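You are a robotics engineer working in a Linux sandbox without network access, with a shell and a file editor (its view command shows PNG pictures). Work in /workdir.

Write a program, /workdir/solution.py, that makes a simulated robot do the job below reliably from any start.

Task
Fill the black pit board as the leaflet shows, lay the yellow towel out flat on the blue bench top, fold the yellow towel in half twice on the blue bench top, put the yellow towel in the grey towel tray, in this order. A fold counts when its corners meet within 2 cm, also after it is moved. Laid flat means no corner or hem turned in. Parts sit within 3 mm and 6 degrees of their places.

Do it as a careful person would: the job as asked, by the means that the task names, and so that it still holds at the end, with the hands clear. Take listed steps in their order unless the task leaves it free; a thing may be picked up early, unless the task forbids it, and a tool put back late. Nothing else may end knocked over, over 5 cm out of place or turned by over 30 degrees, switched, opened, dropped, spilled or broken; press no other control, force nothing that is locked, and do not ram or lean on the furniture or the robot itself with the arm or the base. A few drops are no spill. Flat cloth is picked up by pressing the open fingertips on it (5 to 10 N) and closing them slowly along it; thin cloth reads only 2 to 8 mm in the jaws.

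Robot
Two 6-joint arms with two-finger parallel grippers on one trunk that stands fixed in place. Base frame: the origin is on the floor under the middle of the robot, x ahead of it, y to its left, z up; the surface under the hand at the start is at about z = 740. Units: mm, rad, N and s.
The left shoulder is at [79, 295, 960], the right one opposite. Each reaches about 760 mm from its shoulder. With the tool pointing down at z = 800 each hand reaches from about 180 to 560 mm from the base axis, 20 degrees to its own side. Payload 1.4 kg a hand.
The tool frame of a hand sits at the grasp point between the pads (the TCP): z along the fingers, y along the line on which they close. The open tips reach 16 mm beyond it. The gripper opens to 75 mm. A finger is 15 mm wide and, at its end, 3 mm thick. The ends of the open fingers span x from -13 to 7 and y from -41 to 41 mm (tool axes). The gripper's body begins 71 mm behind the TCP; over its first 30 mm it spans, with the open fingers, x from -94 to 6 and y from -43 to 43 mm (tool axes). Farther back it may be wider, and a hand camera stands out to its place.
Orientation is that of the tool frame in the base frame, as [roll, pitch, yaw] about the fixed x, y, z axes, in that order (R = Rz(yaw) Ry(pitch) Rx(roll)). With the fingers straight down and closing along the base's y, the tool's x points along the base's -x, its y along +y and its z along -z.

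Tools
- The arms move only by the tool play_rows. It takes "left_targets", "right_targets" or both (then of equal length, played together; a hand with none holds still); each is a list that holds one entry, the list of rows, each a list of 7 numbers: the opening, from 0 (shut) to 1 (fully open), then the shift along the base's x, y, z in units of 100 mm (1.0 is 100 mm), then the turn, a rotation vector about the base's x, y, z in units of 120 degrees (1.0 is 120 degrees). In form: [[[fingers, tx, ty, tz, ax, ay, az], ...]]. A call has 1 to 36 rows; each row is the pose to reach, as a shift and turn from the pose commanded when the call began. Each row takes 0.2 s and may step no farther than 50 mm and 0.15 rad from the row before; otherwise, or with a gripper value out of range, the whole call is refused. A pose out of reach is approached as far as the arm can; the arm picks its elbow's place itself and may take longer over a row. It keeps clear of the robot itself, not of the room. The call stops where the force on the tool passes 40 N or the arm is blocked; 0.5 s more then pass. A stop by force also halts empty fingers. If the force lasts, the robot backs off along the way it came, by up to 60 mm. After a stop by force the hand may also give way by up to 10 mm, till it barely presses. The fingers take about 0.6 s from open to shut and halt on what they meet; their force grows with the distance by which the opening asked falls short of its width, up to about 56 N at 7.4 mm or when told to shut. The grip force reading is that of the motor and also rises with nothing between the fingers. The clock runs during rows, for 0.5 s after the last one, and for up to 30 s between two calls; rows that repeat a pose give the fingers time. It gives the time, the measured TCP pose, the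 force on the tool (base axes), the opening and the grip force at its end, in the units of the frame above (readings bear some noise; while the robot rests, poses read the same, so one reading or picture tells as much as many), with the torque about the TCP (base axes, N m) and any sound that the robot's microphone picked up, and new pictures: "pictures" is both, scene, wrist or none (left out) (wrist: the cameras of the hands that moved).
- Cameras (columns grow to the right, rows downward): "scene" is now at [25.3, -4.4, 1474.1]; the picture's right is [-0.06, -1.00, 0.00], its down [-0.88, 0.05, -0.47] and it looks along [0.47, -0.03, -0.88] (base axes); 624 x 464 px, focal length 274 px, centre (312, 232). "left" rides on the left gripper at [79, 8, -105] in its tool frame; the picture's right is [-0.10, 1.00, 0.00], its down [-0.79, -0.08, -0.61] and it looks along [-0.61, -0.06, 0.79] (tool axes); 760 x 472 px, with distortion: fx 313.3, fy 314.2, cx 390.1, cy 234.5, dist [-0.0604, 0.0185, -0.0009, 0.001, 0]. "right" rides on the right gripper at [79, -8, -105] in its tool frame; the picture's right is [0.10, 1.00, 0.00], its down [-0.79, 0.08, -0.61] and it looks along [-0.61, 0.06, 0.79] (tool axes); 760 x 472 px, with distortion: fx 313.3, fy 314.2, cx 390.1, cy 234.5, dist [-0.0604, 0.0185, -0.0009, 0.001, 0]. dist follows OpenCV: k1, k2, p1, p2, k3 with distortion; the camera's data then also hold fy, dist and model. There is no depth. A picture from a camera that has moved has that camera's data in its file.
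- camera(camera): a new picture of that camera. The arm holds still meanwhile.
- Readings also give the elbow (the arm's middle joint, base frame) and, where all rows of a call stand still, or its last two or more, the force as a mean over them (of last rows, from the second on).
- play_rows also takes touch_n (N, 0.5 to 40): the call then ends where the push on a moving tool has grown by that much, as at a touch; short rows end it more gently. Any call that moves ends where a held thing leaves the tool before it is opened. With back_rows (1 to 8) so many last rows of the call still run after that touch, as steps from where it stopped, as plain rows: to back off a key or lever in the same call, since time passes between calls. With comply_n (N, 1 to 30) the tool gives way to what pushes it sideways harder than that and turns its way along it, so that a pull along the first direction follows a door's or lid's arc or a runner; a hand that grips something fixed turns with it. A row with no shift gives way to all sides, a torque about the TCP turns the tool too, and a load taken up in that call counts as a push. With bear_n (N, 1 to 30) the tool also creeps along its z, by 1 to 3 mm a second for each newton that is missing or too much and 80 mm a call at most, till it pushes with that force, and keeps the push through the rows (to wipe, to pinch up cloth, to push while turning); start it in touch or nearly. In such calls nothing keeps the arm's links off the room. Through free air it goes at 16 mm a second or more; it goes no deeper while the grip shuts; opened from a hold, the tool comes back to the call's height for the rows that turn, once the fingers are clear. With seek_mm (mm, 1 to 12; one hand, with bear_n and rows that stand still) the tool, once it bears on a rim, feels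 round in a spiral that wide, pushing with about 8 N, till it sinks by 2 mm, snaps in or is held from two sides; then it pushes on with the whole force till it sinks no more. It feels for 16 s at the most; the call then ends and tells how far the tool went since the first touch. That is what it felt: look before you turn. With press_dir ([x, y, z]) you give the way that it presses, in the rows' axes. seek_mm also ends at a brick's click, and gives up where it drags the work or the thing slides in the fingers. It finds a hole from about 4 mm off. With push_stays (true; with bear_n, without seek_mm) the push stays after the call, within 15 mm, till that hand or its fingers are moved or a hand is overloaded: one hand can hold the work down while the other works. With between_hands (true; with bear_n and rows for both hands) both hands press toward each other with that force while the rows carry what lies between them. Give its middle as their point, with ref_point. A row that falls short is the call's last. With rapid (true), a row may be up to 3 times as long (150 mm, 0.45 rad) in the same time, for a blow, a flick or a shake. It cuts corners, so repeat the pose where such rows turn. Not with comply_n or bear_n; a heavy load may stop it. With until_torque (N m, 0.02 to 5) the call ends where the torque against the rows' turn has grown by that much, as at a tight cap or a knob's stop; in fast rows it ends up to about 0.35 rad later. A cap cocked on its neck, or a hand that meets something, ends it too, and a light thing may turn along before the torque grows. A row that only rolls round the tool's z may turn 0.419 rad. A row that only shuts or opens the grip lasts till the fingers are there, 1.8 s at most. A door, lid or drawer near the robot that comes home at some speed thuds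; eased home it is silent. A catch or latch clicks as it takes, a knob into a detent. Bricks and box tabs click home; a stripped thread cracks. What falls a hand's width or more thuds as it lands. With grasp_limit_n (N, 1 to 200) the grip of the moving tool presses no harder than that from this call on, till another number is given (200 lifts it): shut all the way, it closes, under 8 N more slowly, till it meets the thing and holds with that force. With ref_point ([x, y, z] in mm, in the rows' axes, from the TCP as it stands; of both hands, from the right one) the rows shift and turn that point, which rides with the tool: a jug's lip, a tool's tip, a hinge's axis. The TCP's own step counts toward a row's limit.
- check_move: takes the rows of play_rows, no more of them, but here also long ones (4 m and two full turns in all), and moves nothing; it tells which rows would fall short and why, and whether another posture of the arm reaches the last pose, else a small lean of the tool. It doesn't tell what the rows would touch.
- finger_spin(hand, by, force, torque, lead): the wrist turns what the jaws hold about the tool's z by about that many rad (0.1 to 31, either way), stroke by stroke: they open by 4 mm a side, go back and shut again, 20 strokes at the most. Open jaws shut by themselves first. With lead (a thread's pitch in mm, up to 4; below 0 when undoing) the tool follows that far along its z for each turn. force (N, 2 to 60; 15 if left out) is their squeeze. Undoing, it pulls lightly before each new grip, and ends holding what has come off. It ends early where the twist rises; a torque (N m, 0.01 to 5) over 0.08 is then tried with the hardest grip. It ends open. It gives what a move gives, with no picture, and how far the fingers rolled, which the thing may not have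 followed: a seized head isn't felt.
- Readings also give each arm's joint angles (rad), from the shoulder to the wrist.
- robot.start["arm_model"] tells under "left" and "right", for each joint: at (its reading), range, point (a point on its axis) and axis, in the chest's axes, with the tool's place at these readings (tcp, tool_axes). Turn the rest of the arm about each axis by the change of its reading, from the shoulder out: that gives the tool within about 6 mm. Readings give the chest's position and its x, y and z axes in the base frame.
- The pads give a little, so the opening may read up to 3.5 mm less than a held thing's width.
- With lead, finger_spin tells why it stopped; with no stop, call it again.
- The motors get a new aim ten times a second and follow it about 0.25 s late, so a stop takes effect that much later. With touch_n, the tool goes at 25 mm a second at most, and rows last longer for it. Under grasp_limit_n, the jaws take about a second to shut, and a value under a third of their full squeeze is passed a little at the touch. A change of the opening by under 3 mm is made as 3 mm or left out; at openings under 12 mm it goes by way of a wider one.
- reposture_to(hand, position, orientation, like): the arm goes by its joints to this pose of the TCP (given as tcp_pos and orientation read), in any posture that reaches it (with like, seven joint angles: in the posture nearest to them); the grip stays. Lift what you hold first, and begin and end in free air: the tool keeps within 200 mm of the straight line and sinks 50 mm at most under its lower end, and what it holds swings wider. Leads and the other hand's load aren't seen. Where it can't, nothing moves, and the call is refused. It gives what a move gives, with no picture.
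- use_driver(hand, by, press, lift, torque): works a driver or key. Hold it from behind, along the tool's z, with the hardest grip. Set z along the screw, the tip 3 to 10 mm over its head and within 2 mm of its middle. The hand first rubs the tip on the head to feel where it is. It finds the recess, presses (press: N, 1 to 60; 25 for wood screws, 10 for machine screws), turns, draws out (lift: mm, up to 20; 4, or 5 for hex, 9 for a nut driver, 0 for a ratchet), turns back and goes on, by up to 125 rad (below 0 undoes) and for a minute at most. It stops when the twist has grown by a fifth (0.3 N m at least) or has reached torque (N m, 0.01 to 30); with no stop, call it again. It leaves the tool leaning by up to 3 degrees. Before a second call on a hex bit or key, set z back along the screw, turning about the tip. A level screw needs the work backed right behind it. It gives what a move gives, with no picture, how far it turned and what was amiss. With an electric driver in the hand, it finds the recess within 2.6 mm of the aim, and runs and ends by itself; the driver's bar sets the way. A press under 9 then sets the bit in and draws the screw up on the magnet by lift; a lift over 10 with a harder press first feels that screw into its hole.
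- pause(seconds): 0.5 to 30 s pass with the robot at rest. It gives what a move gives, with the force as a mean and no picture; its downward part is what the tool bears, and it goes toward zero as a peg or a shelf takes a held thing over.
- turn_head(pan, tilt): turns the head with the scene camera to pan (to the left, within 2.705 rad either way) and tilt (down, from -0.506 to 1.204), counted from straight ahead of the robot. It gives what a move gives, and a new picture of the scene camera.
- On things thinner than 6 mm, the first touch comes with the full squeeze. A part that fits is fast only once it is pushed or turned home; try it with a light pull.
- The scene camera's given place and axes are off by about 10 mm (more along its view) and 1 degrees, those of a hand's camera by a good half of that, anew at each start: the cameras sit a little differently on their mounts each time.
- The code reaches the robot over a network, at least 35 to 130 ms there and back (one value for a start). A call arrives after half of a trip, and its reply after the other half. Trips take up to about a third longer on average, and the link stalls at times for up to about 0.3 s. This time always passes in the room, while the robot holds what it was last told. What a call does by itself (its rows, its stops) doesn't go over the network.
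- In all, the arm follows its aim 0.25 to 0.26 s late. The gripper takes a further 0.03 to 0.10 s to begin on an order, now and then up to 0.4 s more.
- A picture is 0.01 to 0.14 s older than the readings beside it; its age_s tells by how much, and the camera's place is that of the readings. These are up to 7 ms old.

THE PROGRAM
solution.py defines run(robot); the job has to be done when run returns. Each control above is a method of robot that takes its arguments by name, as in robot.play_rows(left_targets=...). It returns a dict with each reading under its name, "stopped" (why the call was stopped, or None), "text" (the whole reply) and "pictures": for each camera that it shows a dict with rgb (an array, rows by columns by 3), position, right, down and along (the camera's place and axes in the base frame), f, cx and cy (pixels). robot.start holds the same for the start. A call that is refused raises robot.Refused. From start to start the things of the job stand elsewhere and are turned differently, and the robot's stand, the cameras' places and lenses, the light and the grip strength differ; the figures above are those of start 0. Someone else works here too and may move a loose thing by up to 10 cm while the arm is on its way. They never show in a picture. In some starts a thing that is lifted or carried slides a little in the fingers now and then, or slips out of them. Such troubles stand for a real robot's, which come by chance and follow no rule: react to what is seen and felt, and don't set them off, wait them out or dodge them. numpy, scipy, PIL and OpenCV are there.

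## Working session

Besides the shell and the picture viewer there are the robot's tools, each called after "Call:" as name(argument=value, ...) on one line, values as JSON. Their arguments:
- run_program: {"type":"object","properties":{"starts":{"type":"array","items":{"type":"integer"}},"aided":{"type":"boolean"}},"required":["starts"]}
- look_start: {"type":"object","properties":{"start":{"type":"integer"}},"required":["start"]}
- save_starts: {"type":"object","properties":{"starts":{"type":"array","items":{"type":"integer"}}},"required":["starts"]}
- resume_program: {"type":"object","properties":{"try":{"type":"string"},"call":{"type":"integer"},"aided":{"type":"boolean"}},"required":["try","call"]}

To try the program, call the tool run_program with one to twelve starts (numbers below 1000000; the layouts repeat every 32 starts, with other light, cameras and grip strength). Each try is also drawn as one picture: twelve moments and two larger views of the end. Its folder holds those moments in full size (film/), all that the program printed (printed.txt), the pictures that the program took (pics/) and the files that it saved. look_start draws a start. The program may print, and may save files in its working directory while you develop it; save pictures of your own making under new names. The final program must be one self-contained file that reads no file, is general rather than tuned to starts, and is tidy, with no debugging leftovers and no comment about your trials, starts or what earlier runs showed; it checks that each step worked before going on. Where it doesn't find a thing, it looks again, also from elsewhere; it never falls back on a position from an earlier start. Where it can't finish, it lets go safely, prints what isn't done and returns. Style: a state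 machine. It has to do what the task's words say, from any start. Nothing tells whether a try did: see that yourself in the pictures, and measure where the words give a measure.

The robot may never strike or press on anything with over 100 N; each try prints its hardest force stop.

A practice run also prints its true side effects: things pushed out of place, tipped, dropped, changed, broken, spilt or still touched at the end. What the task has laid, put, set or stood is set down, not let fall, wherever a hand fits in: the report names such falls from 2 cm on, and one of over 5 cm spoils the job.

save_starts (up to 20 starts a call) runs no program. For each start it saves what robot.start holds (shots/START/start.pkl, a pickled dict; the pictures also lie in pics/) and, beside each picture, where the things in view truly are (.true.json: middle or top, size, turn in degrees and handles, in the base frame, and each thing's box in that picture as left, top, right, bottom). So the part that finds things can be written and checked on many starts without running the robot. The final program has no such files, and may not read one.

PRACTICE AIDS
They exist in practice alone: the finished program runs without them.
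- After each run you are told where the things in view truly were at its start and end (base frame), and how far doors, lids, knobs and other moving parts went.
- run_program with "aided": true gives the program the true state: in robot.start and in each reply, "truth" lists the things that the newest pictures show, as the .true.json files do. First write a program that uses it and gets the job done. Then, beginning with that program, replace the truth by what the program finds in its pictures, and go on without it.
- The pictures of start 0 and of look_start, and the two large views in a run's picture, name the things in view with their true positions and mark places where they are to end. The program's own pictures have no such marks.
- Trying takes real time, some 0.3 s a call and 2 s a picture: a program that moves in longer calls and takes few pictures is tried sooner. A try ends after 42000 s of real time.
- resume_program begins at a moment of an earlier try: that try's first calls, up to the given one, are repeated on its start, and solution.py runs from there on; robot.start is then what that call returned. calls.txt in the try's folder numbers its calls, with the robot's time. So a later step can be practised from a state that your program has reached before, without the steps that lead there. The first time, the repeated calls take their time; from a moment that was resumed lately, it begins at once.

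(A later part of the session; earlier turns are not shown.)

```bash
cd /workdir; cat src/80_towel.py
```

```text
# ---------------------------------------------------------------- handling the towel

CORNER = Manner(openings=(44, 8), rolls=(9, 9), lean=22, bite=(EMPTY, 11), release=30, free=True)
TIP = CORNER._replace(bite=(EMPTY, 22), release=36)
HEM = Manner(openings=(44, 8), rolls=(9, 9), lean=12, bite=(EMPTY, 6.8), release=26)
END = Manner(openings=(44, 8), rolls=(9, 9), lean=25, bite=(3.2, 12), release=26)
STACK = Manner(openings=(56, 16), rolls=(15, 32), lean=15, bite=(6.5, 20), release=34)
WALL = Manner(openings=(36, 36), rolls=(0, 0), lean=10, bite=(0.8, 8), release=24)

# Paths of the fingertips on which hanging cloth is laid without tucking under, as (distance, height): the distance
# counts from where the held hem is to lie, towards the rest of the cloth.
DRAWING_OUT = ((365, 298), (312, 272), (222, 200), (112, 95), (50, 32), (28, 14))
REVERSING = ((-5, 298), (12, 268), (72, 252), (125, 203), (190, 115), (240, 50), (255, 18))
FOLD_LAYING = ((-45, 298), (-28, 268), (30, 252), (82, 202), (125, 138), (100, 100), (56, 62), (35, 26), (33, 16))
FOLD_ROLL = -27
USUAL_FACING = rad(-150)
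INSET = 15
RUN_UP = 60  # the bench that a hanging hem needs before the line on which it is to lie

# Where the upper corners go in the first fold, from the lower ones (ahead, left). They are set aside because they
# become the inner layer, which has the shorter way round the second fold.
CORNER_OFFSETS = np.array([[-3.0, 5.5, 0], [-14.0, 5.5, 0]])
DRAWING_HEIGHT = 52
DRAWING_ROLLS = (32, 16, 0, 0, 0, 0, 0, 0)

Place = collections.namedtuple("Place", "cost middle turn")


def square(middle, turn, side=SHEET):
    """A square's corners, anticlockwise from the near left one."""
    return middle + side / 2 * np.array([[-1, 1, 0], [-1, -1, 0], [1, -1, 0], [1, 1, 0]]) @ rz(turn).T


def strip_of(sheet, setback, sidestep):
    """The corners of the strip that a sheet gives, when its hems come to lie so far behind and beside the near one."""
    left = unit(sheet[0] - sheet[1])
    ahead = np.cross(left, UP)
    hems = (sheet[0] + sheet[1]) / 2 + setback * ahead + sidestep * left
    return hems + SHEET / 2 * np.array([left, -left, ahead - left, ahead + left])


def curve(*controls):
    """Points along a cubic Bezier curve, and its bearing at each."""
    t = np.array([0, 0.1, 0.25, 0.4, 0.55, 0.7, 0.82, 0.92, 1])[:, None]
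    a, b, c, d = controls
    first, second = ((1 - t) ** 2 * p + 2 * t * (1 - t) * q + t**2 * r for p, q, r in ((a, b, c), (b, c, d)))
    return first + t * (second - first), np.array([bearing(way) for way in second - first])


def is_flat(towel, slack=0):
    sides = norm(sides_of(towel.quad()), axis=1)
    return towel.area > SHEET * (SHEET - 5 - slack) and towel.flaw() < 12 and abs(sides - SHEET).max() < 10 + slack


def is_strip(towel):
    sides = norm(sides_of(towel.quad()), axis=1) - np.array([1, 0.5, 1, 0.5]) * SHEET
    return 0.48 < towel.area / SHEET**2 < 0.54 and towel.flaw() < 18 and abs(sides).max() < 16


def is_stack(towel, slack=0):
    sides = norm(sides_of(towel.quad()), axis=1)
    fills = 0.23 < towel.area / SHEET**2 < 0.31 + slack / 500
    return fills and towel.flaw() < 16 + slack and abs(sides - 154).max() < 19 + slack


def lies_in(tray, towel):
    return (abs(apply(inv(tray.T), towel.rim)[:, :2]) < [122, 117]).all()


class Folder:
    """Plans the two folds and the way into the tray.

    The first fold leaves a strip with its open side towards the robot. The second carries the strip's right end over
    to the left one, so that the stack's closed nose faces the tray.
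    """

    def __init__(self, stroker):
        self.stroker, self.scene, self.arms = stroker, stroker.scene, stroker.arms

    def first_fold(self, hem, goal):
        """The Route for letting the sheet hang by the ends of its near hem, and laying it down double up to a goal."""
        left = unit(hem[0] - hem[1])
        ahead, strokes = np.cross(left, UP), {}
        for hand, corner, end in zip(("left", "right"), hem, goal):
            inset = -INSET * SIDE[hand] * left
            stops = scoop(corner + inset, -ahead, HEM)
            points = [stops[1].point + s * ahead + UP * z for s, z in ((30, 110), (40, 220))]
            points += [end + inset + s * ahead + UP * z for s, z in FOLD_LAYING]
            strokes[self.arms[hand]] = [(0, stops + [Stop(point, stops[0].heading, rad(FOLD_ROLL)) for point in points])]
        return self.stroker.plan(strokes, HEM)

    def see_corners(self, towel, guesses):
        """The ends of the towel's near hem, if it lies straight and square at its full length; else None."""
        ends = [towel and towel.corner(guess, bearing(guesses[0] - guesses[1])) for guess in guesses]
        found = all(end is not None for end in ends) and -20 < norm(ends[0] - ends[1]) - SHEET < 10
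        return np.array(ends) if found and towel.waviness(ends) < 9 else None

    def fold(self, strip):
        """Make the first fold. Once its lower half lies, the head sees where the held corners have to go."""
        stroker, sheet = self.stroker, self.scene.towel.quad()
        hem, goal = self.see_corners(self.scene.towel, sheet[:2]), strip[:2]
        paths = stroker.pinch(self.first_fold(sheet[:2] if hem is None else hem, goal), HEM)
        for attempt in range(3):
            stroker.carry(part_of(paths, 2 if attempt else 0, 3), 0.6, rest=2)
            stroker.carry(part_of(paths, 3, 7), 0.5)
            lower = self.see_corners(Patch.seen(stroker.rig.head_view(), *self.scene.bounds()), goal)
            if lower is not None:
                shifts = lower - goal + CORNER_OFFSETS @ rz(bearing(lower[0] - lower[1]) - math.pi / 2).T
                closing = {arm: [shifted(T, d) for T in paths[arm][7:]] for arm, d in zip(paths, shifts)}
                return stroker.lay(closing, HEM)
        raise Trouble("the towel's lower half does not lie straight")

    def second_fold(self, strip):
        """The Route for carrying the strip's right end over onto the left one, after drawing it aside if need be."""
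        lead, other = (strip[1] + strip[2]) / 2, (strip[0] + strip[3]) / 2
        along, choices = unit(other - lead), []
        taking = scoop(lead, -along, END)
        start, goal = at_height(taking[1].point, BENCH), other - 40 * along + 3.5 * unit(strip[0] - strip[3])
        for roll, draw in ((55, 0), (45, 0), (35, 0), (45, 50), (35, 50), (35, 100), (35, 150)):
            stops = [Stop(start - draw * along + UP * 22, taking[0].heading, taking[1].roll)] * (draw > 0)
            for angle in np.radians([35, 70, 110, 145, 180]):
                point = start + (goal - start) * (1 - math.cos(angle)) / 2 - draw * along
                height = 7 + 100 * math.sin(angle) + 4.5 * angle
                stops.append(Stop(point + UP * height, taking[0].heading, min(rad(roll), 0.4 * angle)))
            choices.append(((55 - roll) / 5 + draw / 15, taking + stops))
        return self.stroker.solo(choices, END)

    def stowing(self, stack):
        """The Route for taking the stack by its nose and drawing it over the rim into the tray.

        The stack trails and never hangs, and the upright hand leaves its upper layers slack: so they do not shift.
        """
        outward, start = unit(np.cross(sides_of(stack)[1], UP)), stack.mean(0)
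        taking = scoop((stack[1] + stack[2]) / 2, outward, STACK)
        (tips, heading, _), (middle, turn), choices = taking[1], self.scene.tray.spot(), []
        lead, direct = (tips - start) @ outward, bearing(middle - start)
        for quarter, askew, steering in itertools.product((-1, 0, 1), (0, -10, 10, -20, 20), (1, 0.6, 0.2)):
            swing = wrap(turn - direct, math.pi / 2) + quarter * math.pi / 2 + rad(askew)
            final, ease = level(direct + swing), norm(middle - start) / 3
            track, bearings = curve(start, start + ease * outward, middle - ease * final, middle + 5 * final)
            turns = wrap(bearings - bearing(outward))
            turns += (1 - steering) * (np.linspace(0, turns[-1], len(turns)) - turns)
            heights = np.r_[0, np.full(len(turns) - 3, DRAWING_HEIGHT), 40, 20]
            points = track + lead * np.array([level(way) for way in bearings]) + np.outer(heights, UP)
            stops = taking + list(map(Stop, points[1:], heading + turns[1:], -np.radians(DRAWING_ROLLS)))
            if abs(swing) < rad(70):
                choices.append((abs(swing) * 1.5 + abs(askew) / 15 + 1.5 * (1 - steering), stops))
        return self.stroker.solo(choices, STACK)

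    def finishing(self, strip):
        """What the second fold and the way into the tray cost together."""
        fold, middles = self.second_fold(strip), (strip + strip[[1, 0, 3, 2]]) / 2
        stack = np.array([strip[0], middles[1], middles[2], strip[3]])
        with self.scene.tray.supposed(shifted(self.scene.tray.T, self.scene.way_home())):
            stow = fold and self.stowing(stack)
        return 3 * fold.cost + stow.cost if stow else math.inf

    def scheme(self, sheet):
        """The best (cost, strip) for folding a sheet that lies flat, or None."""
        ground, choices = Ground(self.scene, self.scene.things(self.scene.heap)), []
        nearest = self.scene.bounds()[0][0] + RUN_UP
        for setback, sidestep in itertools.product(range(0, 149, 24), range(-120, 121, 40)):
            strip = strip_of(sheet, setback, sidestep)
            room = ground.room(strip.mean(0), bearing(strip[0] - strip[1]), SHEET, SHEET / 2)
            remoteness = abs(strip[:2, 0].mean() - max(335, nearest + 10))
            if remoteness < 65 and strip[:2, 0].min() > nearest and (room > 20 or not sidestep):
                choices.append((remoteness / 50 + abs(sidestep) / 120, strip))

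        def effort(choice):
            later = self.finishing(choice[1])
            first = later < math.inf and self.first_fold(sheet[:2], choice[1][:2])
            return (first.cost + later) / 3 if first else math.inf

        return least_costly(choices, effort)


class Spreader:
    """Makes room for the towel and lays it out flat."""

    def __init__(self, folder):
        self.folder, self.stroker, self.scene, self.arms = folder, folder.stroker, folder.scene, folder.arms
        self.mover, self.rig = self.stroker.mover, self.stroker.rig

    def places(self, count):
        """Some places with room for the spread towel, the best first."""
        ground, found, distinct = Ground(self.scene, self.scene.things(self.scene.heap)), [], []
        middles = np.array([[x, y, BENCH] for x in range(375, 520, 10) for y in range(-300, 301, 10)], float)
        for turn in np.radians(range(-30, 31, 10)):
            room = ground.room(middles, turn, SHEET, SHEET)
            runway = ground.room(middles + 50 * level(turn), turn, SHEET, SHEET)
            costs = abs(middles - [435, 0, BENCH]) @ [0.01, 0.006, 0] + abs(turn) * 2
            costs += np.maximum(0, 35 - room) / 10 + np.maximum(0, 10 - runway) / 40
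            found += [Place(cost, middle, turn) for cost, middle in zip(costs[room > 14], middles[room > 14])]
        for place in sorted(found, key=lambda place: place.cost):
            unlike = (norm(place.middle - other.middle) + 100 * abs(place.turn - other.turn) for other in distinct)
            if len(distinct) < count and all(difference > 35 for difference in unlike):
                distinct.append(place)
        return distinct

    def make_room(self):
        """The best place for the spread towel, and the shift by which the tray has to make way for that."""
        tray, choices, rated = self.scene.tray, [], []
        others = Ground(self.scene, self.scene.things(tray))
        for shift in [np.array([x, y, 0.0]) for x in (0, 30, 60, -60, -120) for y in range(0, -181, -30)]:
            with tray.supposed(shifted(tray.T, shift)):
                if not shift.any() or others.room(*tray.spot(), 226, 216) > 0:
                    effort = 2.5 * shift.any() + abs(shift) @ [0.02, 0.008, 0]
                    choices += [(place.cost + effort, place, shift) for place in self.places(2 if shift.any() else 6)]
        for cost, place, shift in sorted(choices, key=lambda choice: choice[0]):
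            if len(rated) < 10 and all(cost < total for total, *_ in rated) and (not shift.any() or self.tray_slide(shift)):
                with tray.supposed(shifted(tray.T, shift)):
                    scheme = self.folder.scheme(square(place.middle, place.turn))
                rated += [(cost + scheme[0] / 2, place, shift)] if scheme else []
        if not rated:
            raise Trouble("there is no room to spread the towel")
        return cheapest(rated)[1:]

    def is_free(self, place):
        return Ground(self.scene, self.scene.things(self.scene.heap)).room(place.middle, place.turn, SHEET, SHEET) > 8

    def make_way(self, stack):
        """The shift of the tray after which the stack can be drawn in, if possible its way home; or None."""
        tray, home = self.scene.tray, self.scene.way_home()
        others = Ground(self.scene, self.scene.things(tray))
        nearer = [np.array([x, y, 0.0]) for x in (0, -40, -80, -120) for y in (0, 40, -40, 80)]
        for shift in [home] * int(norm(home) > 20) + sorted(nearer, key=norm):
            with tray.supposed(shifted(tray.T, shift)):
                suits = (not shift.any() or others.room(*tray.spot(), 226, 216) > 0) and self.folder.stowing(stack)
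            if suits and (not shift.any() or self.tray_slide(shift)):
                return shift
        return None

    def tray_slide(self, shift):
        """The Route for sliding the tray by one of its walls, or None."""
        (middle, turn), choices = self.scene.tray.spot(), []
        for k, half in enumerate((111.5, 106.5, 111.5, 106.5)):
            outward = turn + k * math.pi / 2
            point = middle + half * level(outward) + UP * 9
            choices.append((0, [Stop(point + share * shift, outward + math.pi / 2) for share in (0, 0, 0.5, 1)]))
        return self.stroker.solo(choices, WALL, (self.scene.tray,))

    def slide_tray(self, shift):
        """Take the tray by a wall and slide it over the bench."""
        route = self.tray_slide(shift)
        if not route:
            raise Trouble("the tray is out of reach")
        ((arm, path),) = route.paths.items()
        arm.opening = WALL.openings[0]
        self.mover.travel(arm, shifted(path[0], UP * 45), margin=20)
        for height in (22, 6, 0):
            self.rig.settle({arm: shifted(path[0], UP * height)}, tries=1, speed=0.3)
        self.stroker.pinching = route.paths
        self.rig.grip({arm: 0})
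        if arm.width > WALL.bite[0]:
            self.scene.tray_touched = True
            self.rig.straight({arm: shifted(arm.true(arm.aim), shift)}, 0.25, rest=1)
        self.stroker.release(WALL.release)

    def holds(self, k, natural=0):
        """Ways of scooping up a tip of the rim, as (cost, two stops); the natural one is square to a hem."""
        tip, inward, holds = self.scene.towel.rim[k], self.scene.towel.inward(k), []
        for angle in (-45, -22, 0, 22, 45):
            outward = rz(rad(angle)) @ -inward
            stops = scoop(tip + 19 * inward + 14 / math.cos(rad(45 - abs(angle))) * outward, outward, CORNER)
            on_bench = (stops[0].point + 24 * outward)[0] > self.scene.bounds()[0][0]
            if on_bench and self.scene.towel.depth(stops[1].point) > 4:
                holds.append((abs(angle - natural) / 22, stops))
        return holds

    def laying_points(self, laying, place):
        """Where a path for laying the towel runs at a place; farther off if the cloth would hang past the edge."""
        points = np.array([place.middle + (s - SHEET / 2) * level(place.turn) + UP * z for s, z in laying])
        spare = points[0, 0] - SHEET / 2 * abs(math.sin(place.turn)) - self.scene.bounds()[0][0]
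        return points + [max(0, 25 - spare), 0, 0]

    def spreading(self, first, last, hands, laying, place):
        """The Route for taking the ends of a hem with these hands, letting the towel hang and laying it down."""
        towel, ahead, strokes = self.scene.towel, level(place.turn), {}
        laying = self.laying_points(laying, place)
        halfway = at_height((towel.rim[first] + towel.rim[last] + 2 * laying[0]) / 4, BENCH + 230)
        for hand, k, other, sense in zip(hands, (first, last), (last, first), (1, -1)):
            chord, hem = towel.rim[other] - towel.rim[k], bearing(towel.inward(k)) - sense * math.pi / 4
            across = level(place.turn - SIDE[hand] * math.pi / 2)
            swing = wrap(bearing(across) - bearing(chord))
            if abs(swing) > rad(125):
                return None
            spin, strokes[self.arms[hand]] = swing + wrap(bearing(chord) - hem), []
            for cost, stops in self.holds(k, 45 * sense):
                (point, heading, _), final = stops[1], stops[1].heading + spin
                half, roll = SHEET / 2 - 2 - (point - towel.rim[k]) @ level(hem), level(final + math.pi / 2) @ ahead / 3
                slack = (SHEET - norm(chord)) / 4 + 8
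                stops += [Stop(point + UP * 110, heading)]
                stops += [Stop(halfway - (half - slack) * rz(-swing / 2) @ across, final - spin / 2, roll / 2)]
                stops += [Stop(middle - half * across, final, roll) for middle in laying]
                strokes[self.arms[hand]].append((cost + abs(swing) / 2, stops))
        return self.stroker.plan(strokes, CORNER)

    def spread(self, laying, place, lenient):
        """Lay the towel out by two corners of a hem; tells whether any were within reach."""
        hems = self.scene.towel.hems(USUAL_FACING)
        count, doubt = (8, 8.0) if lenient else (4, 1.5)
        for _, a, b in [hem for hem in hems[:count] if hem[0] < hems[0][0] + doubt]:
            route = cheapest(self.spreading(a, b, hands, laying, place) for hands in itertools.permutations(SIDE))
            if route:
                paths = self.stroker.pinch(route, CORNER)
                self.stroker.carry(part_of(paths, 0, 3), 0.6, rest=2)
                self.stroker.carry(part_of(paths, 3), 0.5)
                self.stroker.release(CORNER.release)
                return True
        return False

    def shake_out(self, place):
        """Let the towel hang by its far right tip and lay it down turned across, so that its layers part."""
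        towel, choices = self.scene.towel, []
        for k, spin in itertools.product(towel.tips(), np.radians([-75, 75])):
            for cost, stops in self.holds(k):
                point, heading, _ = stops[1]
                stops += [Stop(point + UP * 110, heading)]
                stops += [Stop(middle, heading + spin) for middle in self.laying_points(DRAWING_OUT, place)]
                choices.append((cost + (point - towel.middle) @ [-0.04, 0.02, 0], stops))
        self.stroker.trail(self.stroker.solo(choices, TIP), TIP)

    def drag(self, pulls):
        """Pull the towel in the best of some ways, each given as (cost, index on the rim, point to pull it to)."""
        towel, choices = self.scene.towel, []
        for cost, k, goal in pulls:
            pull = unit(goal - towel.rim[k])
            spin = np.clip(wrap(bearing(-pull) - bearing(towel.inward(k))), -1, 1) * (towel.depth(goal) < 0)
            for extra, stops in self.holds(k):
                start, heading, _ = stops[1]
                points = [start + UP * 45, (start + goal) / 2 + UP * 55, goal - 35 * pull + UP * 22, goal + UP * 14]
                stops += [Stop(point, heading + share * spin) for point, share in zip(points, (0, 0.6, 1, 1))]
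                choices.append((cost + extra, stops))
        self.stroker.trail(self.stroker.solo(choices, CORNER), CORNER)

    def uncover(self, part, attempt):
        """Turn the towel's rim back from a part; if the part has not been seen, from each side in turn."""
        towel = self.scene.towel
        if not towel:
            raise Trouble(f"the {part.name} is nowhere to be seen")
        spot = towel.middle + 150 * level(attempt * rad(170)) if part.T is None else part.spot()[0]
        aside = 100 * unit(towel.middle - spot) + UP * 22
        distances = norm(towel.rim - spot, axis=1)
        self.drag([(distances[k] / 12, k, towel.rim[k] + aside) for k in np.argsort(distances)[:80:4]])

    def draw_near(self, place):
        """Pull the towel by a hem's nearer end to the near side of its place."""
        towel = self.scene.towel
        ends = [min(hem[1:], key=lambda k: towel.rim[k, 0]) for hem in towel.hems(USUAL_FACING)[:1]]
        tips = [(norm(towel.rim[k] - place.middle + [150, 0, 0]) / 50 + 8 * (k not in ends), k) for k in towel.tips()]
        pulls = []
        for (cost, k), y in itertools.product(tips, (130, 70, 30, -10)):
            goal = place.middle + rz(place.turn) @ [-115, y, 0]
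            pulls.append((cost + abs(70 - y) / 80 + max(0, 60 - norm(goal - towel.rim[k])) / 8, k, goal))
        self.drag(pulls)
```

```bash
cd /workdir; cat src/90_job.py src/60_moving.py
```

```text
# ---------------------------------------------------------------- the job as a state machine

SETBACKS_ALLOWED = 16
STROKES_ALLOWED = 36
UNCOVERINGS_ALLOWED = 5
MISHAPS = (Trouble, ArithmeticError, LookupError, ValueError, cv2.error)


class Job:
    """Each state does one step and gives the state that follows; the next one begins by checking that step."""

    def __init__(self, robot):
        self.rig, self.scene = Rig(robot), Scene()
        self.mover = Mover(self.rig, self.scene)
        self.handler, self.stroker = Handler(self.mover), Stroker(self.mover)
        self.folder = Folder(self.stroker)
        self.spreader = Spreader(self.folder)
        self.arms = self.rig.arms
        self.stage = self.get_ready
        self.setbacks = self.uncoverings = self.strokes = self.drawings = self.vain_tries = self.folds = 0
        self.part = self.place = None
        self.stowed = False

    def run(self):
        state = self.stage
        while state:
            try:
                state = state()
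            except MISHAPS as mishap:
                print(f"Setback: {mishap}.")
                self.setbacks += 1
                self.mover.misses += 1
                state = self.recover if self.setbacks <= SETBACKS_ALLOWED else self.give_up

    def must_find(self, view, thing):
        fit = self.scene.find(view, thing, least=0.5)
        if not fit:
            raise Trouble(f"the {thing.name} is not to be seen")
        return fit.T

    def survey(self):
        """Look at all things from the head."""
        self.mover.park()
        scene, view = self.scene, self.rig.head_view()
        if scene.board.T is None:
            scene.board.T = self.must_find(view, scene.board)
        else:
            seen = scene.find(view, scene.board, scene.board.spot()[0], least=0.5)
            if seen and norm(seen.T[:2, 3] - scene.board.T[:2, 3]) > 10:
                scene.board.T = seen.T
        scene.find_leaflet(view)
        scene.find_towel(view)
        scene.note_tray(self.must_find(view, scene.tray))
        loose = [part for part in scene.parts if part.seat is None]
        scene.glimpse(view, [part for part in loose if part.T is None or not part.is_on_plate()])

    def align_head(self):
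        """Correct the head camera's pose by the bench top and the robot's deck."""
        self.rig.head_error = np.eye(4)
        view = self.rig.head_view()
        self.rig.head_error = inv(view.T) @ self.scene.find_bench(view)

    def get_ready(self):
        self.mover.park()
        self.rig.call("turn_head", pan=0.06 * math.sin(-2 * self.setbacks), tilt=1.05 - 0.02 * (self.setbacks % 3))
        for arm in self.arms.values():
            find_mount(self.rig, arm)
        self.scene.board.T = None
        self.align_head()
        self.survey()
        return self.calibrate_arms

    def calibrate_arms(self):
        board, tray = self.scene.board, self.scene.tray
        for hand, views in (("right", ((tray, 4), (board, 4))), ("left", ((board, 6),))):
            arm = self.arms[hand]
            calibrate(arm, [seen for thing, count in views for seen in sightings(self.mover, arm, thing, count)])
            self.mover.travel(arm, parked(hand), rest=0)
        self.stage = self.find_part
        return self.stage

    def find_part(self):
        self.part = next((part for part in self.scene.parts if part.seat is None), None)
        if not self.part:
            return self.check_board
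        found = self.handler.locate(self.part, self.handler.picker(self.part))
        if (not found or self.handler.is_covered(self.part)) and self.uncoverings < UNCOVERINGS_ALLOWED:
            return self.uncover_part
        if not found:
            return self.give_up
        return self.right_part if self.part.has_fallen() else self.seat_part

    def right_part(self):
        self.handler.set_upright(self.part)
        return self.find_part

    def uncover_part(self):
        self.uncoverings += 1
        self.spreader.uncover(self.part, self.uncoverings)
        self.survey()
        return self.find_part

    def seat_part(self):
        self.handler.seat(self.handler.fetch(self.part))
        self.mover.misses = 0
        return self.find_part

    def check_board(self):
        for part in self.handler.astray(self.scene.seated()):
            part.seat = None
            self.handler.search_board(part)
        if len(self.scene.seated()) < len(self.scene.parts):
            self.stage = self.find_part
            raise Trouble("a part is not in its place")
        self.stage = self.finish if self.stowed else self.see_towel
        return self.stage

    def see_towel(self):
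        """Check the last step by the towel's shape, and choose the next."""
        self.survey()
        towel = self.scene.towel
        if not towel:
            raise Trouble("the towel is not to be seen")
        self.strokes += 1
        if self.strokes > STROKES_ALLOWED:
            return self.give_up
        if self.folds == 2 and lies_in(self.scene.tray, towel) and is_stack(towel, slack=20):
            return self.put_tray_back
        if self.folds == 2 and is_stack(towel):
            return self.stow
        if self.folds == 1 and is_strip(towel):
            return self.fold_again
        if self.folds or self.strokes % 6 == 0 and towel.area < 0.62 * SHEET**2:
            return self.shake_out
        flat = is_flat(towel, slack=7 * (self.drawings > 1))
        return self.fold if flat and self.folder.scheme(towel.quad()) else self.lay_out

    def has_room(self):
        """Tells whether a place is free for spreading the towel; if not, the tray is pushed out of the way."""
        if self.place and self.spreader.is_free(self.place):
            return True
        self.place, shift = self.spreader.make_room()
        if shift.any():
            self.spreader.slide_tray(shift)
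        return not shift.any()

    def shake_out(self):
        """Begin afresh with a towel that lies in layers."""
        if self.has_room():
            self.folds = self.drawings = 0
            self.spreader.shake_out(self.place)
        return self.see_towel

    def lay_out(self):
        """Draw the towel out towards the robot. Where that leaves the held hem tucked in, change ends first."""
        if self.has_room():
            self.vain_tries += 1
            tucked = self.drawings > (self.scene.towel.area > 0.955 * SHEET**2)
            laying = REVERSING if tucked else DRAWING_OUT
            if self.vain_tries % 4 and self.spreader.spread(laying, self.place, lenient=self.vain_tries > 2):
                self.drawings, self.vain_tries = 0 if tucked else self.drawings + 1, 0
            else:
                self.spreader.draw_near(self.place)
                self.drawings = 0
        return self.see_towel

    def fold(self):
        self.folder.fold(self.folder.scheme(self.scene.towel.quad())[1])
        self.folds, self.drawings = 1, 0
        return self.see_towel

    def fold_again(self):
        route = self.folder.second_fold(self.scene.towel.quad())
        if not route:
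            return self.shake_out
        self.stroker.lay(self.stroker.pinch(route, END), END)
        self.folds = 2
        return self.see_towel

    def stow(self):
        stack = self.scene.towel.quad()
        shift = self.spreader.make_way(stack)
        if shift is None:
            return self.shake_out
        if shift.any():
            self.spreader.slide_tray(shift)
        else:
            paths = self.stroker.pinch(self.folder.stowing(stack), STACK)
            self.scene.tray_touched = True
            self.stroker.lay(paths, STACK)
        return self.see_towel

    def put_tray_back(self):
        if norm(self.scene.way_home()) > 20:
            self.spreader.slide_tray(self.scene.way_home())
            return self.see_towel
        self.stowed = True
        return self.check_board

    def finish(self):
        self.mover.park()
        print("The board is filled, and the folded towel lies in the tray.")

    def recover(self):
        """Put down what the hands hold, look at everything anew and take up the stage again."""
        self.free_hands()
        if self.stage == self.find_part and self.part and self.part.seat is None:
            self.handler.search_board(self.part)
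        if self.stage not in (self.get_ready, self.see_towel):
            self.survey()
        return self.stage

    def free_hands(self):
        self.stroker.set_down()
        for arm in self.arms.values():
            if arm.held and arm.width < arm.held.width - 5:
                arm.held.T, arm.held = arm.T @ arm.hold, None
        holder = next((arm for arm in self.arms.values() if arm.held), None)
        if holder:
            self.handler.leave_to(holder)
            self.handler.put_aside(holder)
        self.rig.grip({arm: 50 for arm in self.arms.values()}, grasp_limit_n=200)

    def give_up(self):
        """Let go safely and tell what is left."""
        for step in (self.free_hands, self.mover.park):
            try:
                step()
            except MISHAPS as mishap:
                print(f"Could not get clear: {mishap}.")
        undone = [f"the {part.name} is not on the board" for part in self.scene.parts if part.seat is None]
        undone += ["the towel is not folded twice"] * (self.folds < 2)
        undone += ["the towel is not in the tray, or the tray is not back in its place"] * (not self.stowed)
        print(f"Not done: {'; '.join(undone or ['the last check'])}.")


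def run(robot):
    Job(robot).run()
# ---------------------------------------------------------------- getting about without touching

SIGHT_LINE = unit([-0.33, 0.0, 0.94])
ARMS_APART = 22
WHIMS = np.arange(9) + 2.0


def strain(arm, T):
    """How awkward a pose is for the arm; infinite where it cannot be held."""
    leeway, elbow = arm.leeway(T), arm.angles_at(T)[2]
    return math.inf if leeway < 0.04 or elbow < 0.6 else max(0, 0.3 - leeway) * 5 + max(0, 1.1 - elbow) * 4


def crowding(clearance, least=3.0):
    return math.inf if clearance < least else max(0, 12 - clearance) / 4


def least_costly(choices, surcharge):
    """The best of some (cost, ...) choices, or None; the surcharge is only reckoned for those that can win."""
    best = (math.inf,)
    for choice in sorted(choices, key=lambda choice: choice[0]):
        if choice[0] >= best[0]:
            break
        best = min(best, (choice[0] + surcharge(choice), *choice[1:]), key=lambda choice: choice[0])
    return best if best[0] < math.inf else None


def shortest_way(arm, poses, is_clear):
    """The poses along the shortest clear route from the first pose to the second, by way of the others."""
    angles = [arm.angles_at(T) * JOINT_WEIGHTS for T in poses]
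    lengths, legs = cdist(angles, angles) + 0.05, {}
    while True:
        before = shortest_path(lengths, indices=0, return_predecessors=True)[1]
        if before[1] < 0:
            return None
        route = [1]
        while route[0] != 0:
            route.insert(0, before[route[0]])
        for leg in zip(route, route[1:]):
            if leg not in legs:
                legs[leg] = arm.sweep(poses[leg[0]], poses[leg[1]])
                if not all(is_clear(T) for T in legs[leg]):
                    lengths[leg] = 0
                    break
        else:
            return [T for leg in zip(route, route[1:]) for T in legs[leg]]


def aside(hand):
    """Where an arm waits while the other works."""
    return tool([330, 290 if hand == "left" else -380, 1040], 0, rad(30))


class Mover:
    """Chooses poses and ways for the arms that keep clear of the scene and of each other."""

    def __init__(self, rig, scene):
        self.rig, self.scene, self.arms = rig, scene, rig.arms
        self.misses = 0

    def whim(self, T):
        """A cost for a pose that changes with each miss, so that a step is not tried the same way again."""
        return self.misses and min(self.misses, 3) * (1 + math.sin(self.misses * 2.1 + T[:3, :3].ravel() @ WHIMS)) / 2

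    def other(self, arm):
        return self.arms[OTHER[arm.hand]]

    def room(self, arm, *but, other=True):
        """A function that gives the arm's clearance at a pose; with low, the fingers may be down at the bench."""
        things = self.scene.obstacles(arm.held, self.other(arm).held, *but)
        mate = self.other(arm).balls(self.other(arm).T) if other else None

        def clearance(T, width=None, low=False, loaded=True):
            balls = arm.balls(T, width, loaded)
            heights = (balls[:, 2] - balls[:, 3])[balls[:, 3] > (15 if low else -1)] - BENCH
            most = min(75.0, heights.min())
            if T[0, 3] < 350:
                read = arm.reading_at(T)
                most = gap(arm.balls(read, width, False), [(PLATFORM, pose())], min(most, 4 * elbow_room(arm.hand, read)))
            return gap(balls, things, min(most, gap_between(balls, mate) - ARMS_APART) if other else most)

        return clearance

    def way(self, arm, goal, margin, but=()):
        """The shortest clear way through a few raised poses; a tight start or end is left as fast as can be."""
        clearance, start = self.room(arm, *but), arm.true(arm.aim)
        ends = [(T, clearance(T)) for T in (start, goal)]
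        vias = [shifted(T, [-0.2 * rise, 0, rise]) for T in (start, goal) for rise in (30, 70, 130, 210)]
        vias += [shifted(start, UP * 50), start @ pose([0, 0, -50])]
        halfway = arm.sweep(start, goal, 2)[0]
        vias += [shifted(halfway, [dx, 0, rise]) for dx in (-70, 0, 70) for rise in (40, 110, 200)]
        vias += [aside(arm.hand), tool([380, 180 * SIDE[arm.hand], 1000], 0, rad(20))]
        poses = [start, goal] + [T for T in vias if arm.leeway(T) > 0.02]
        for grace in (0, 50):

            def is_clear(T):
                gone = [max(0, norm(offset(E, T) * [1, 1, 1, 100, 100, 100]) - grace) for E, _ in ends]
                return clearance(T) > min(margin, *(left - 1 - grace / 20 + d / 5 for (_, left), d in zip(ends, gone)))

            way = shortest_way(arm, poses, is_clear)
            if way:
                return way
        raise Trouble("there is no clear way for the arm")

    def travel(self, arm, goal, margin=25, but=(), rest=1, alone=True):
        """Go to a pose by a clear way; when the arm works alone, the other makes room for it."""
        other = self.other(arm)
        if alone and not other.held and gap_between(arm.balls(goal), other.balls(other.T)) < 60 + ARMS_APART:
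            self.step_aside(other)
        if self.rig.play({arm: self.way(arm, goal, margin, but)}, 0.75 if arm.held else 1.0, rest, trust=0.5):
            raise Trouble("the arm was stopped on its way")

    def step_aside(self, arm):
        if norm(arm.T[:3, 3] - aside(arm.hand)[:3, 3]) > 40:
            if self.rig.play({arm: self.way(arm, aside(arm.hand), 25)}, trust=0.5):
                raise Trouble("the arm was stopped on its way")

    def park(self):
        """Raise both arms out of the head's sight."""
        ways = {arm: self.way(arm, parked(hand), 25) for hand, arm in self.arms.items()}
        count = max(len(way) for way in ways.values())
        ways = {arm: [pose_along([arm.T] + way, s) for s in np.linspace(0, len(way), count + 1)[1:]] for arm, way in ways.items()}
        if self.rig.play(ways, trust=0.5):
            raise Trouble("the arms were stopped on their way up")

    def viewpoints(self, arm, target, distances, leans=(-20, 0, 15, 30, 45), margin=30):
        """Poses from which the hand's camera sees a point, the handiest first."""
        clearance, choices = self.room(arm, other=False), []
        for k, distance in enumerate(distances):
            for lean, heading in itertools.product(leans, range(-160, 161, 20)):
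                T = tool(target, rad(heading), rad(lean))
                T = shifted(T, -T[:3, :3] @ (arm.mount[:3, 3] + distance * SIGHT_LINE))
                angles = arm.angles_at(T)
                if angles[2] > 0.85 and arm.leeway(T) > 0.08:
                    choices.append((arm.distance(T) + abs(lean - 15) / 30 + abs(angles[5]) + k + self.whim(T), T))
        for _, T in sorted(choices, key=lambda choice: choice[0]):
            eye = apply(T, arm.mount[:3, 3])
            blocked = first_hit(self.scene.things(), eye, unit(target - eye)[None])[0][0] < norm(target - eye) - 60
            if not blocked and clearance(T) > margin:
                yield T

    def look_at(self, arm, target, distances, **options):
        """A picture of a point from the hand's camera, or None where the arm cannot get a view."""
        for T in self.viewpoints(arm, target, distances, **options):
            self.travel(arm, T)
            return self.rig.hand_view(arm)
        return None

    def refit(self, view, thing, spread=(6, 6, 5, 1.2, 1.2, 1.2), reach=30):
        """The outline of the board or the tray in a hand's picture, starting from where it was last seen."""
        seated = self.scene.seated() if thing is self.scene.board else []
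        view = view.among(self.scene.things(thing, *seated))
        solids = thing.solids + [moved(solid, part.seat) for part in seated for solid in part.solids]
        guesses = [thing.T]
        if reach:
            tries = [thing.T @ pose([0, 0, z], rz(rad(a))) for a, z in ((0, 0), (-4, 0), (4, 0), (0, 14), (0, -14))]
            guesses = [T for _, T in slide(view, solids, tries, reach, BENCH_BLUE)[:1]]
        fits = [Fit([view], solids, T, spread, thing.T, (10, 6, 4, 3, 2), BENCH_BLUE) for T in guesses]
        return fits[0] if fits and fits[0].share > 0.6 and fits[0].count > 50 else None

    def find_board(self, first):
        """Find the board again from farther off; gives the view that shows it."""
        board = self.scene.board
        for arm, distances in ((first, (340, 400, 280)), (self.other(first), (400, 480, 560))):
            view = self.look_at(arm, board.middle(), distances, margin=50)
            fit = view and self.refit(view, board, (40, 40, 8, 2, 2, 10), 60)
            if view and not fit:
                fit = self.scene.find(view, board, board.spot()[0], least=0.5)
            if fit:
                board.T = fit.T
                return view
        raise Trouble("the board is not to be seen")


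# ---------------------------------------------------------------- calibration


def find_mount(rig, arm):
    """Where the hand's camera really sits, from the outline of the fingers in its picture."""
    view = rig.hand_view(arm)
    view.T, view.things = CAMERA_MOUNT[arm.hand], []
    solids = [moved(s, pose([0, side * arm.width / 2, 0])) for side in (1, -1) for s in FINGERS[side]] + PALM
    guesses = [pose(-view.T[:3, 2] * d) for d in range(-30, 36, 5)]
    guess = pose(slide(view, solids, guesses, 50, ANY_BACKDROP)[0][1][:3, 3])
    fit = Fit([view], solids, guess, [8, 8, 10, 0.3, 0.3, 0.3], pose(), (12, 8, 5, 3, 2), ANY_BACKDROP)
    if fit.share < 0.6:
        raise Trouble("the fingers are unclear in the hand's picture")
    arm.mount = inv(fit.T) @ view.T


def sightings(mover, arm, thing, count):
    """See a thing from poses that differ widely; (reading, its pose in the tool frame and on the bench, weights)."""
    poses = list(mover.viewpoints(arm, thing.middle(), (290, 350, 420, 500, 580, 660), range(0, 76, 15), 60))
    angles = np.reshape([arm.angles_at(T) for T in poses], (-1, 6)) * [1.5, 1.5, 1, 1, 1, 0.5]
    nearness = np.array([np.clip(1.5 - norm(T[:3, 3] - thing.middle()) / 500, 0.2, 1) for T in poses])
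    chosen = [0] if poses else []
    while len(chosen) < min(count + 3, len(poses)):
        chosen.append((cdist(angles, angles[chosen]).min(1) * nearness).argmax())
    planned, spare, found = chosen[:count], chosen[count:], []
    doubt = np.diag([0.3] * 3 + [0.001] * 3) * (1 if thing is mover.scene.board else 4)
    while planned:
        k = min(planned, key=lambda k: arm.distance(poses[k]))
        planned.remove(k)
        mover.travel(arm, poses[k], margin=60, rest=2)
        fit = mover.refit(mover.rig.hand_view(arm), thing, (40, 40, 40, 6, 6, 6), 90)
        if fit and fit.count > 100:
            found.append((arm.read, inv(arm.T) @ fit.T, thing.T, np.linalg.cholesky(inv(fit.cov / 4 + doubt**2)).T))
        elif spare:
            planned.append(spare.pop(0))
    return found


def calibrate(arm, seen):
    """Find the joint offsets, the sag and the shift of an arm that make its sightings agree with the head's."""
    if len(seen) < 2:
        raise Trouble(f"the {arm.hand} hand has seen too little to calibrate its arm")

    def residuals(x):
        arm.offsets, arm.sag, arm.shift = rad(2.5) * x[:6], rad(0.3) + rad(0.12) * x[6:9], [12, 9, 4] * x[9:12]
        twist, misses = pose(R=rotm(rad(0.25) * x[12:])), [x]
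        for read, relative, T, weights in seen:
            miss = weights @ offset(arm.true(read) @ twist @ relative, T)
            misses.append(miss / (1 + miss @ miss / 60) ** 0.25)
        return np.concatenate(misses)

    x = least_squares(residuals, np.zeros(15), max_nfev=25).x
    if np.median(abs(residuals(x)[len(x) :])) > 3:
        raise Trouble(f"the sightings of the {arm.hand} hand do not agree")
    arm.mount = pose(R=rotm(rad(0.25) * x[12:])) @ arm.mount
```

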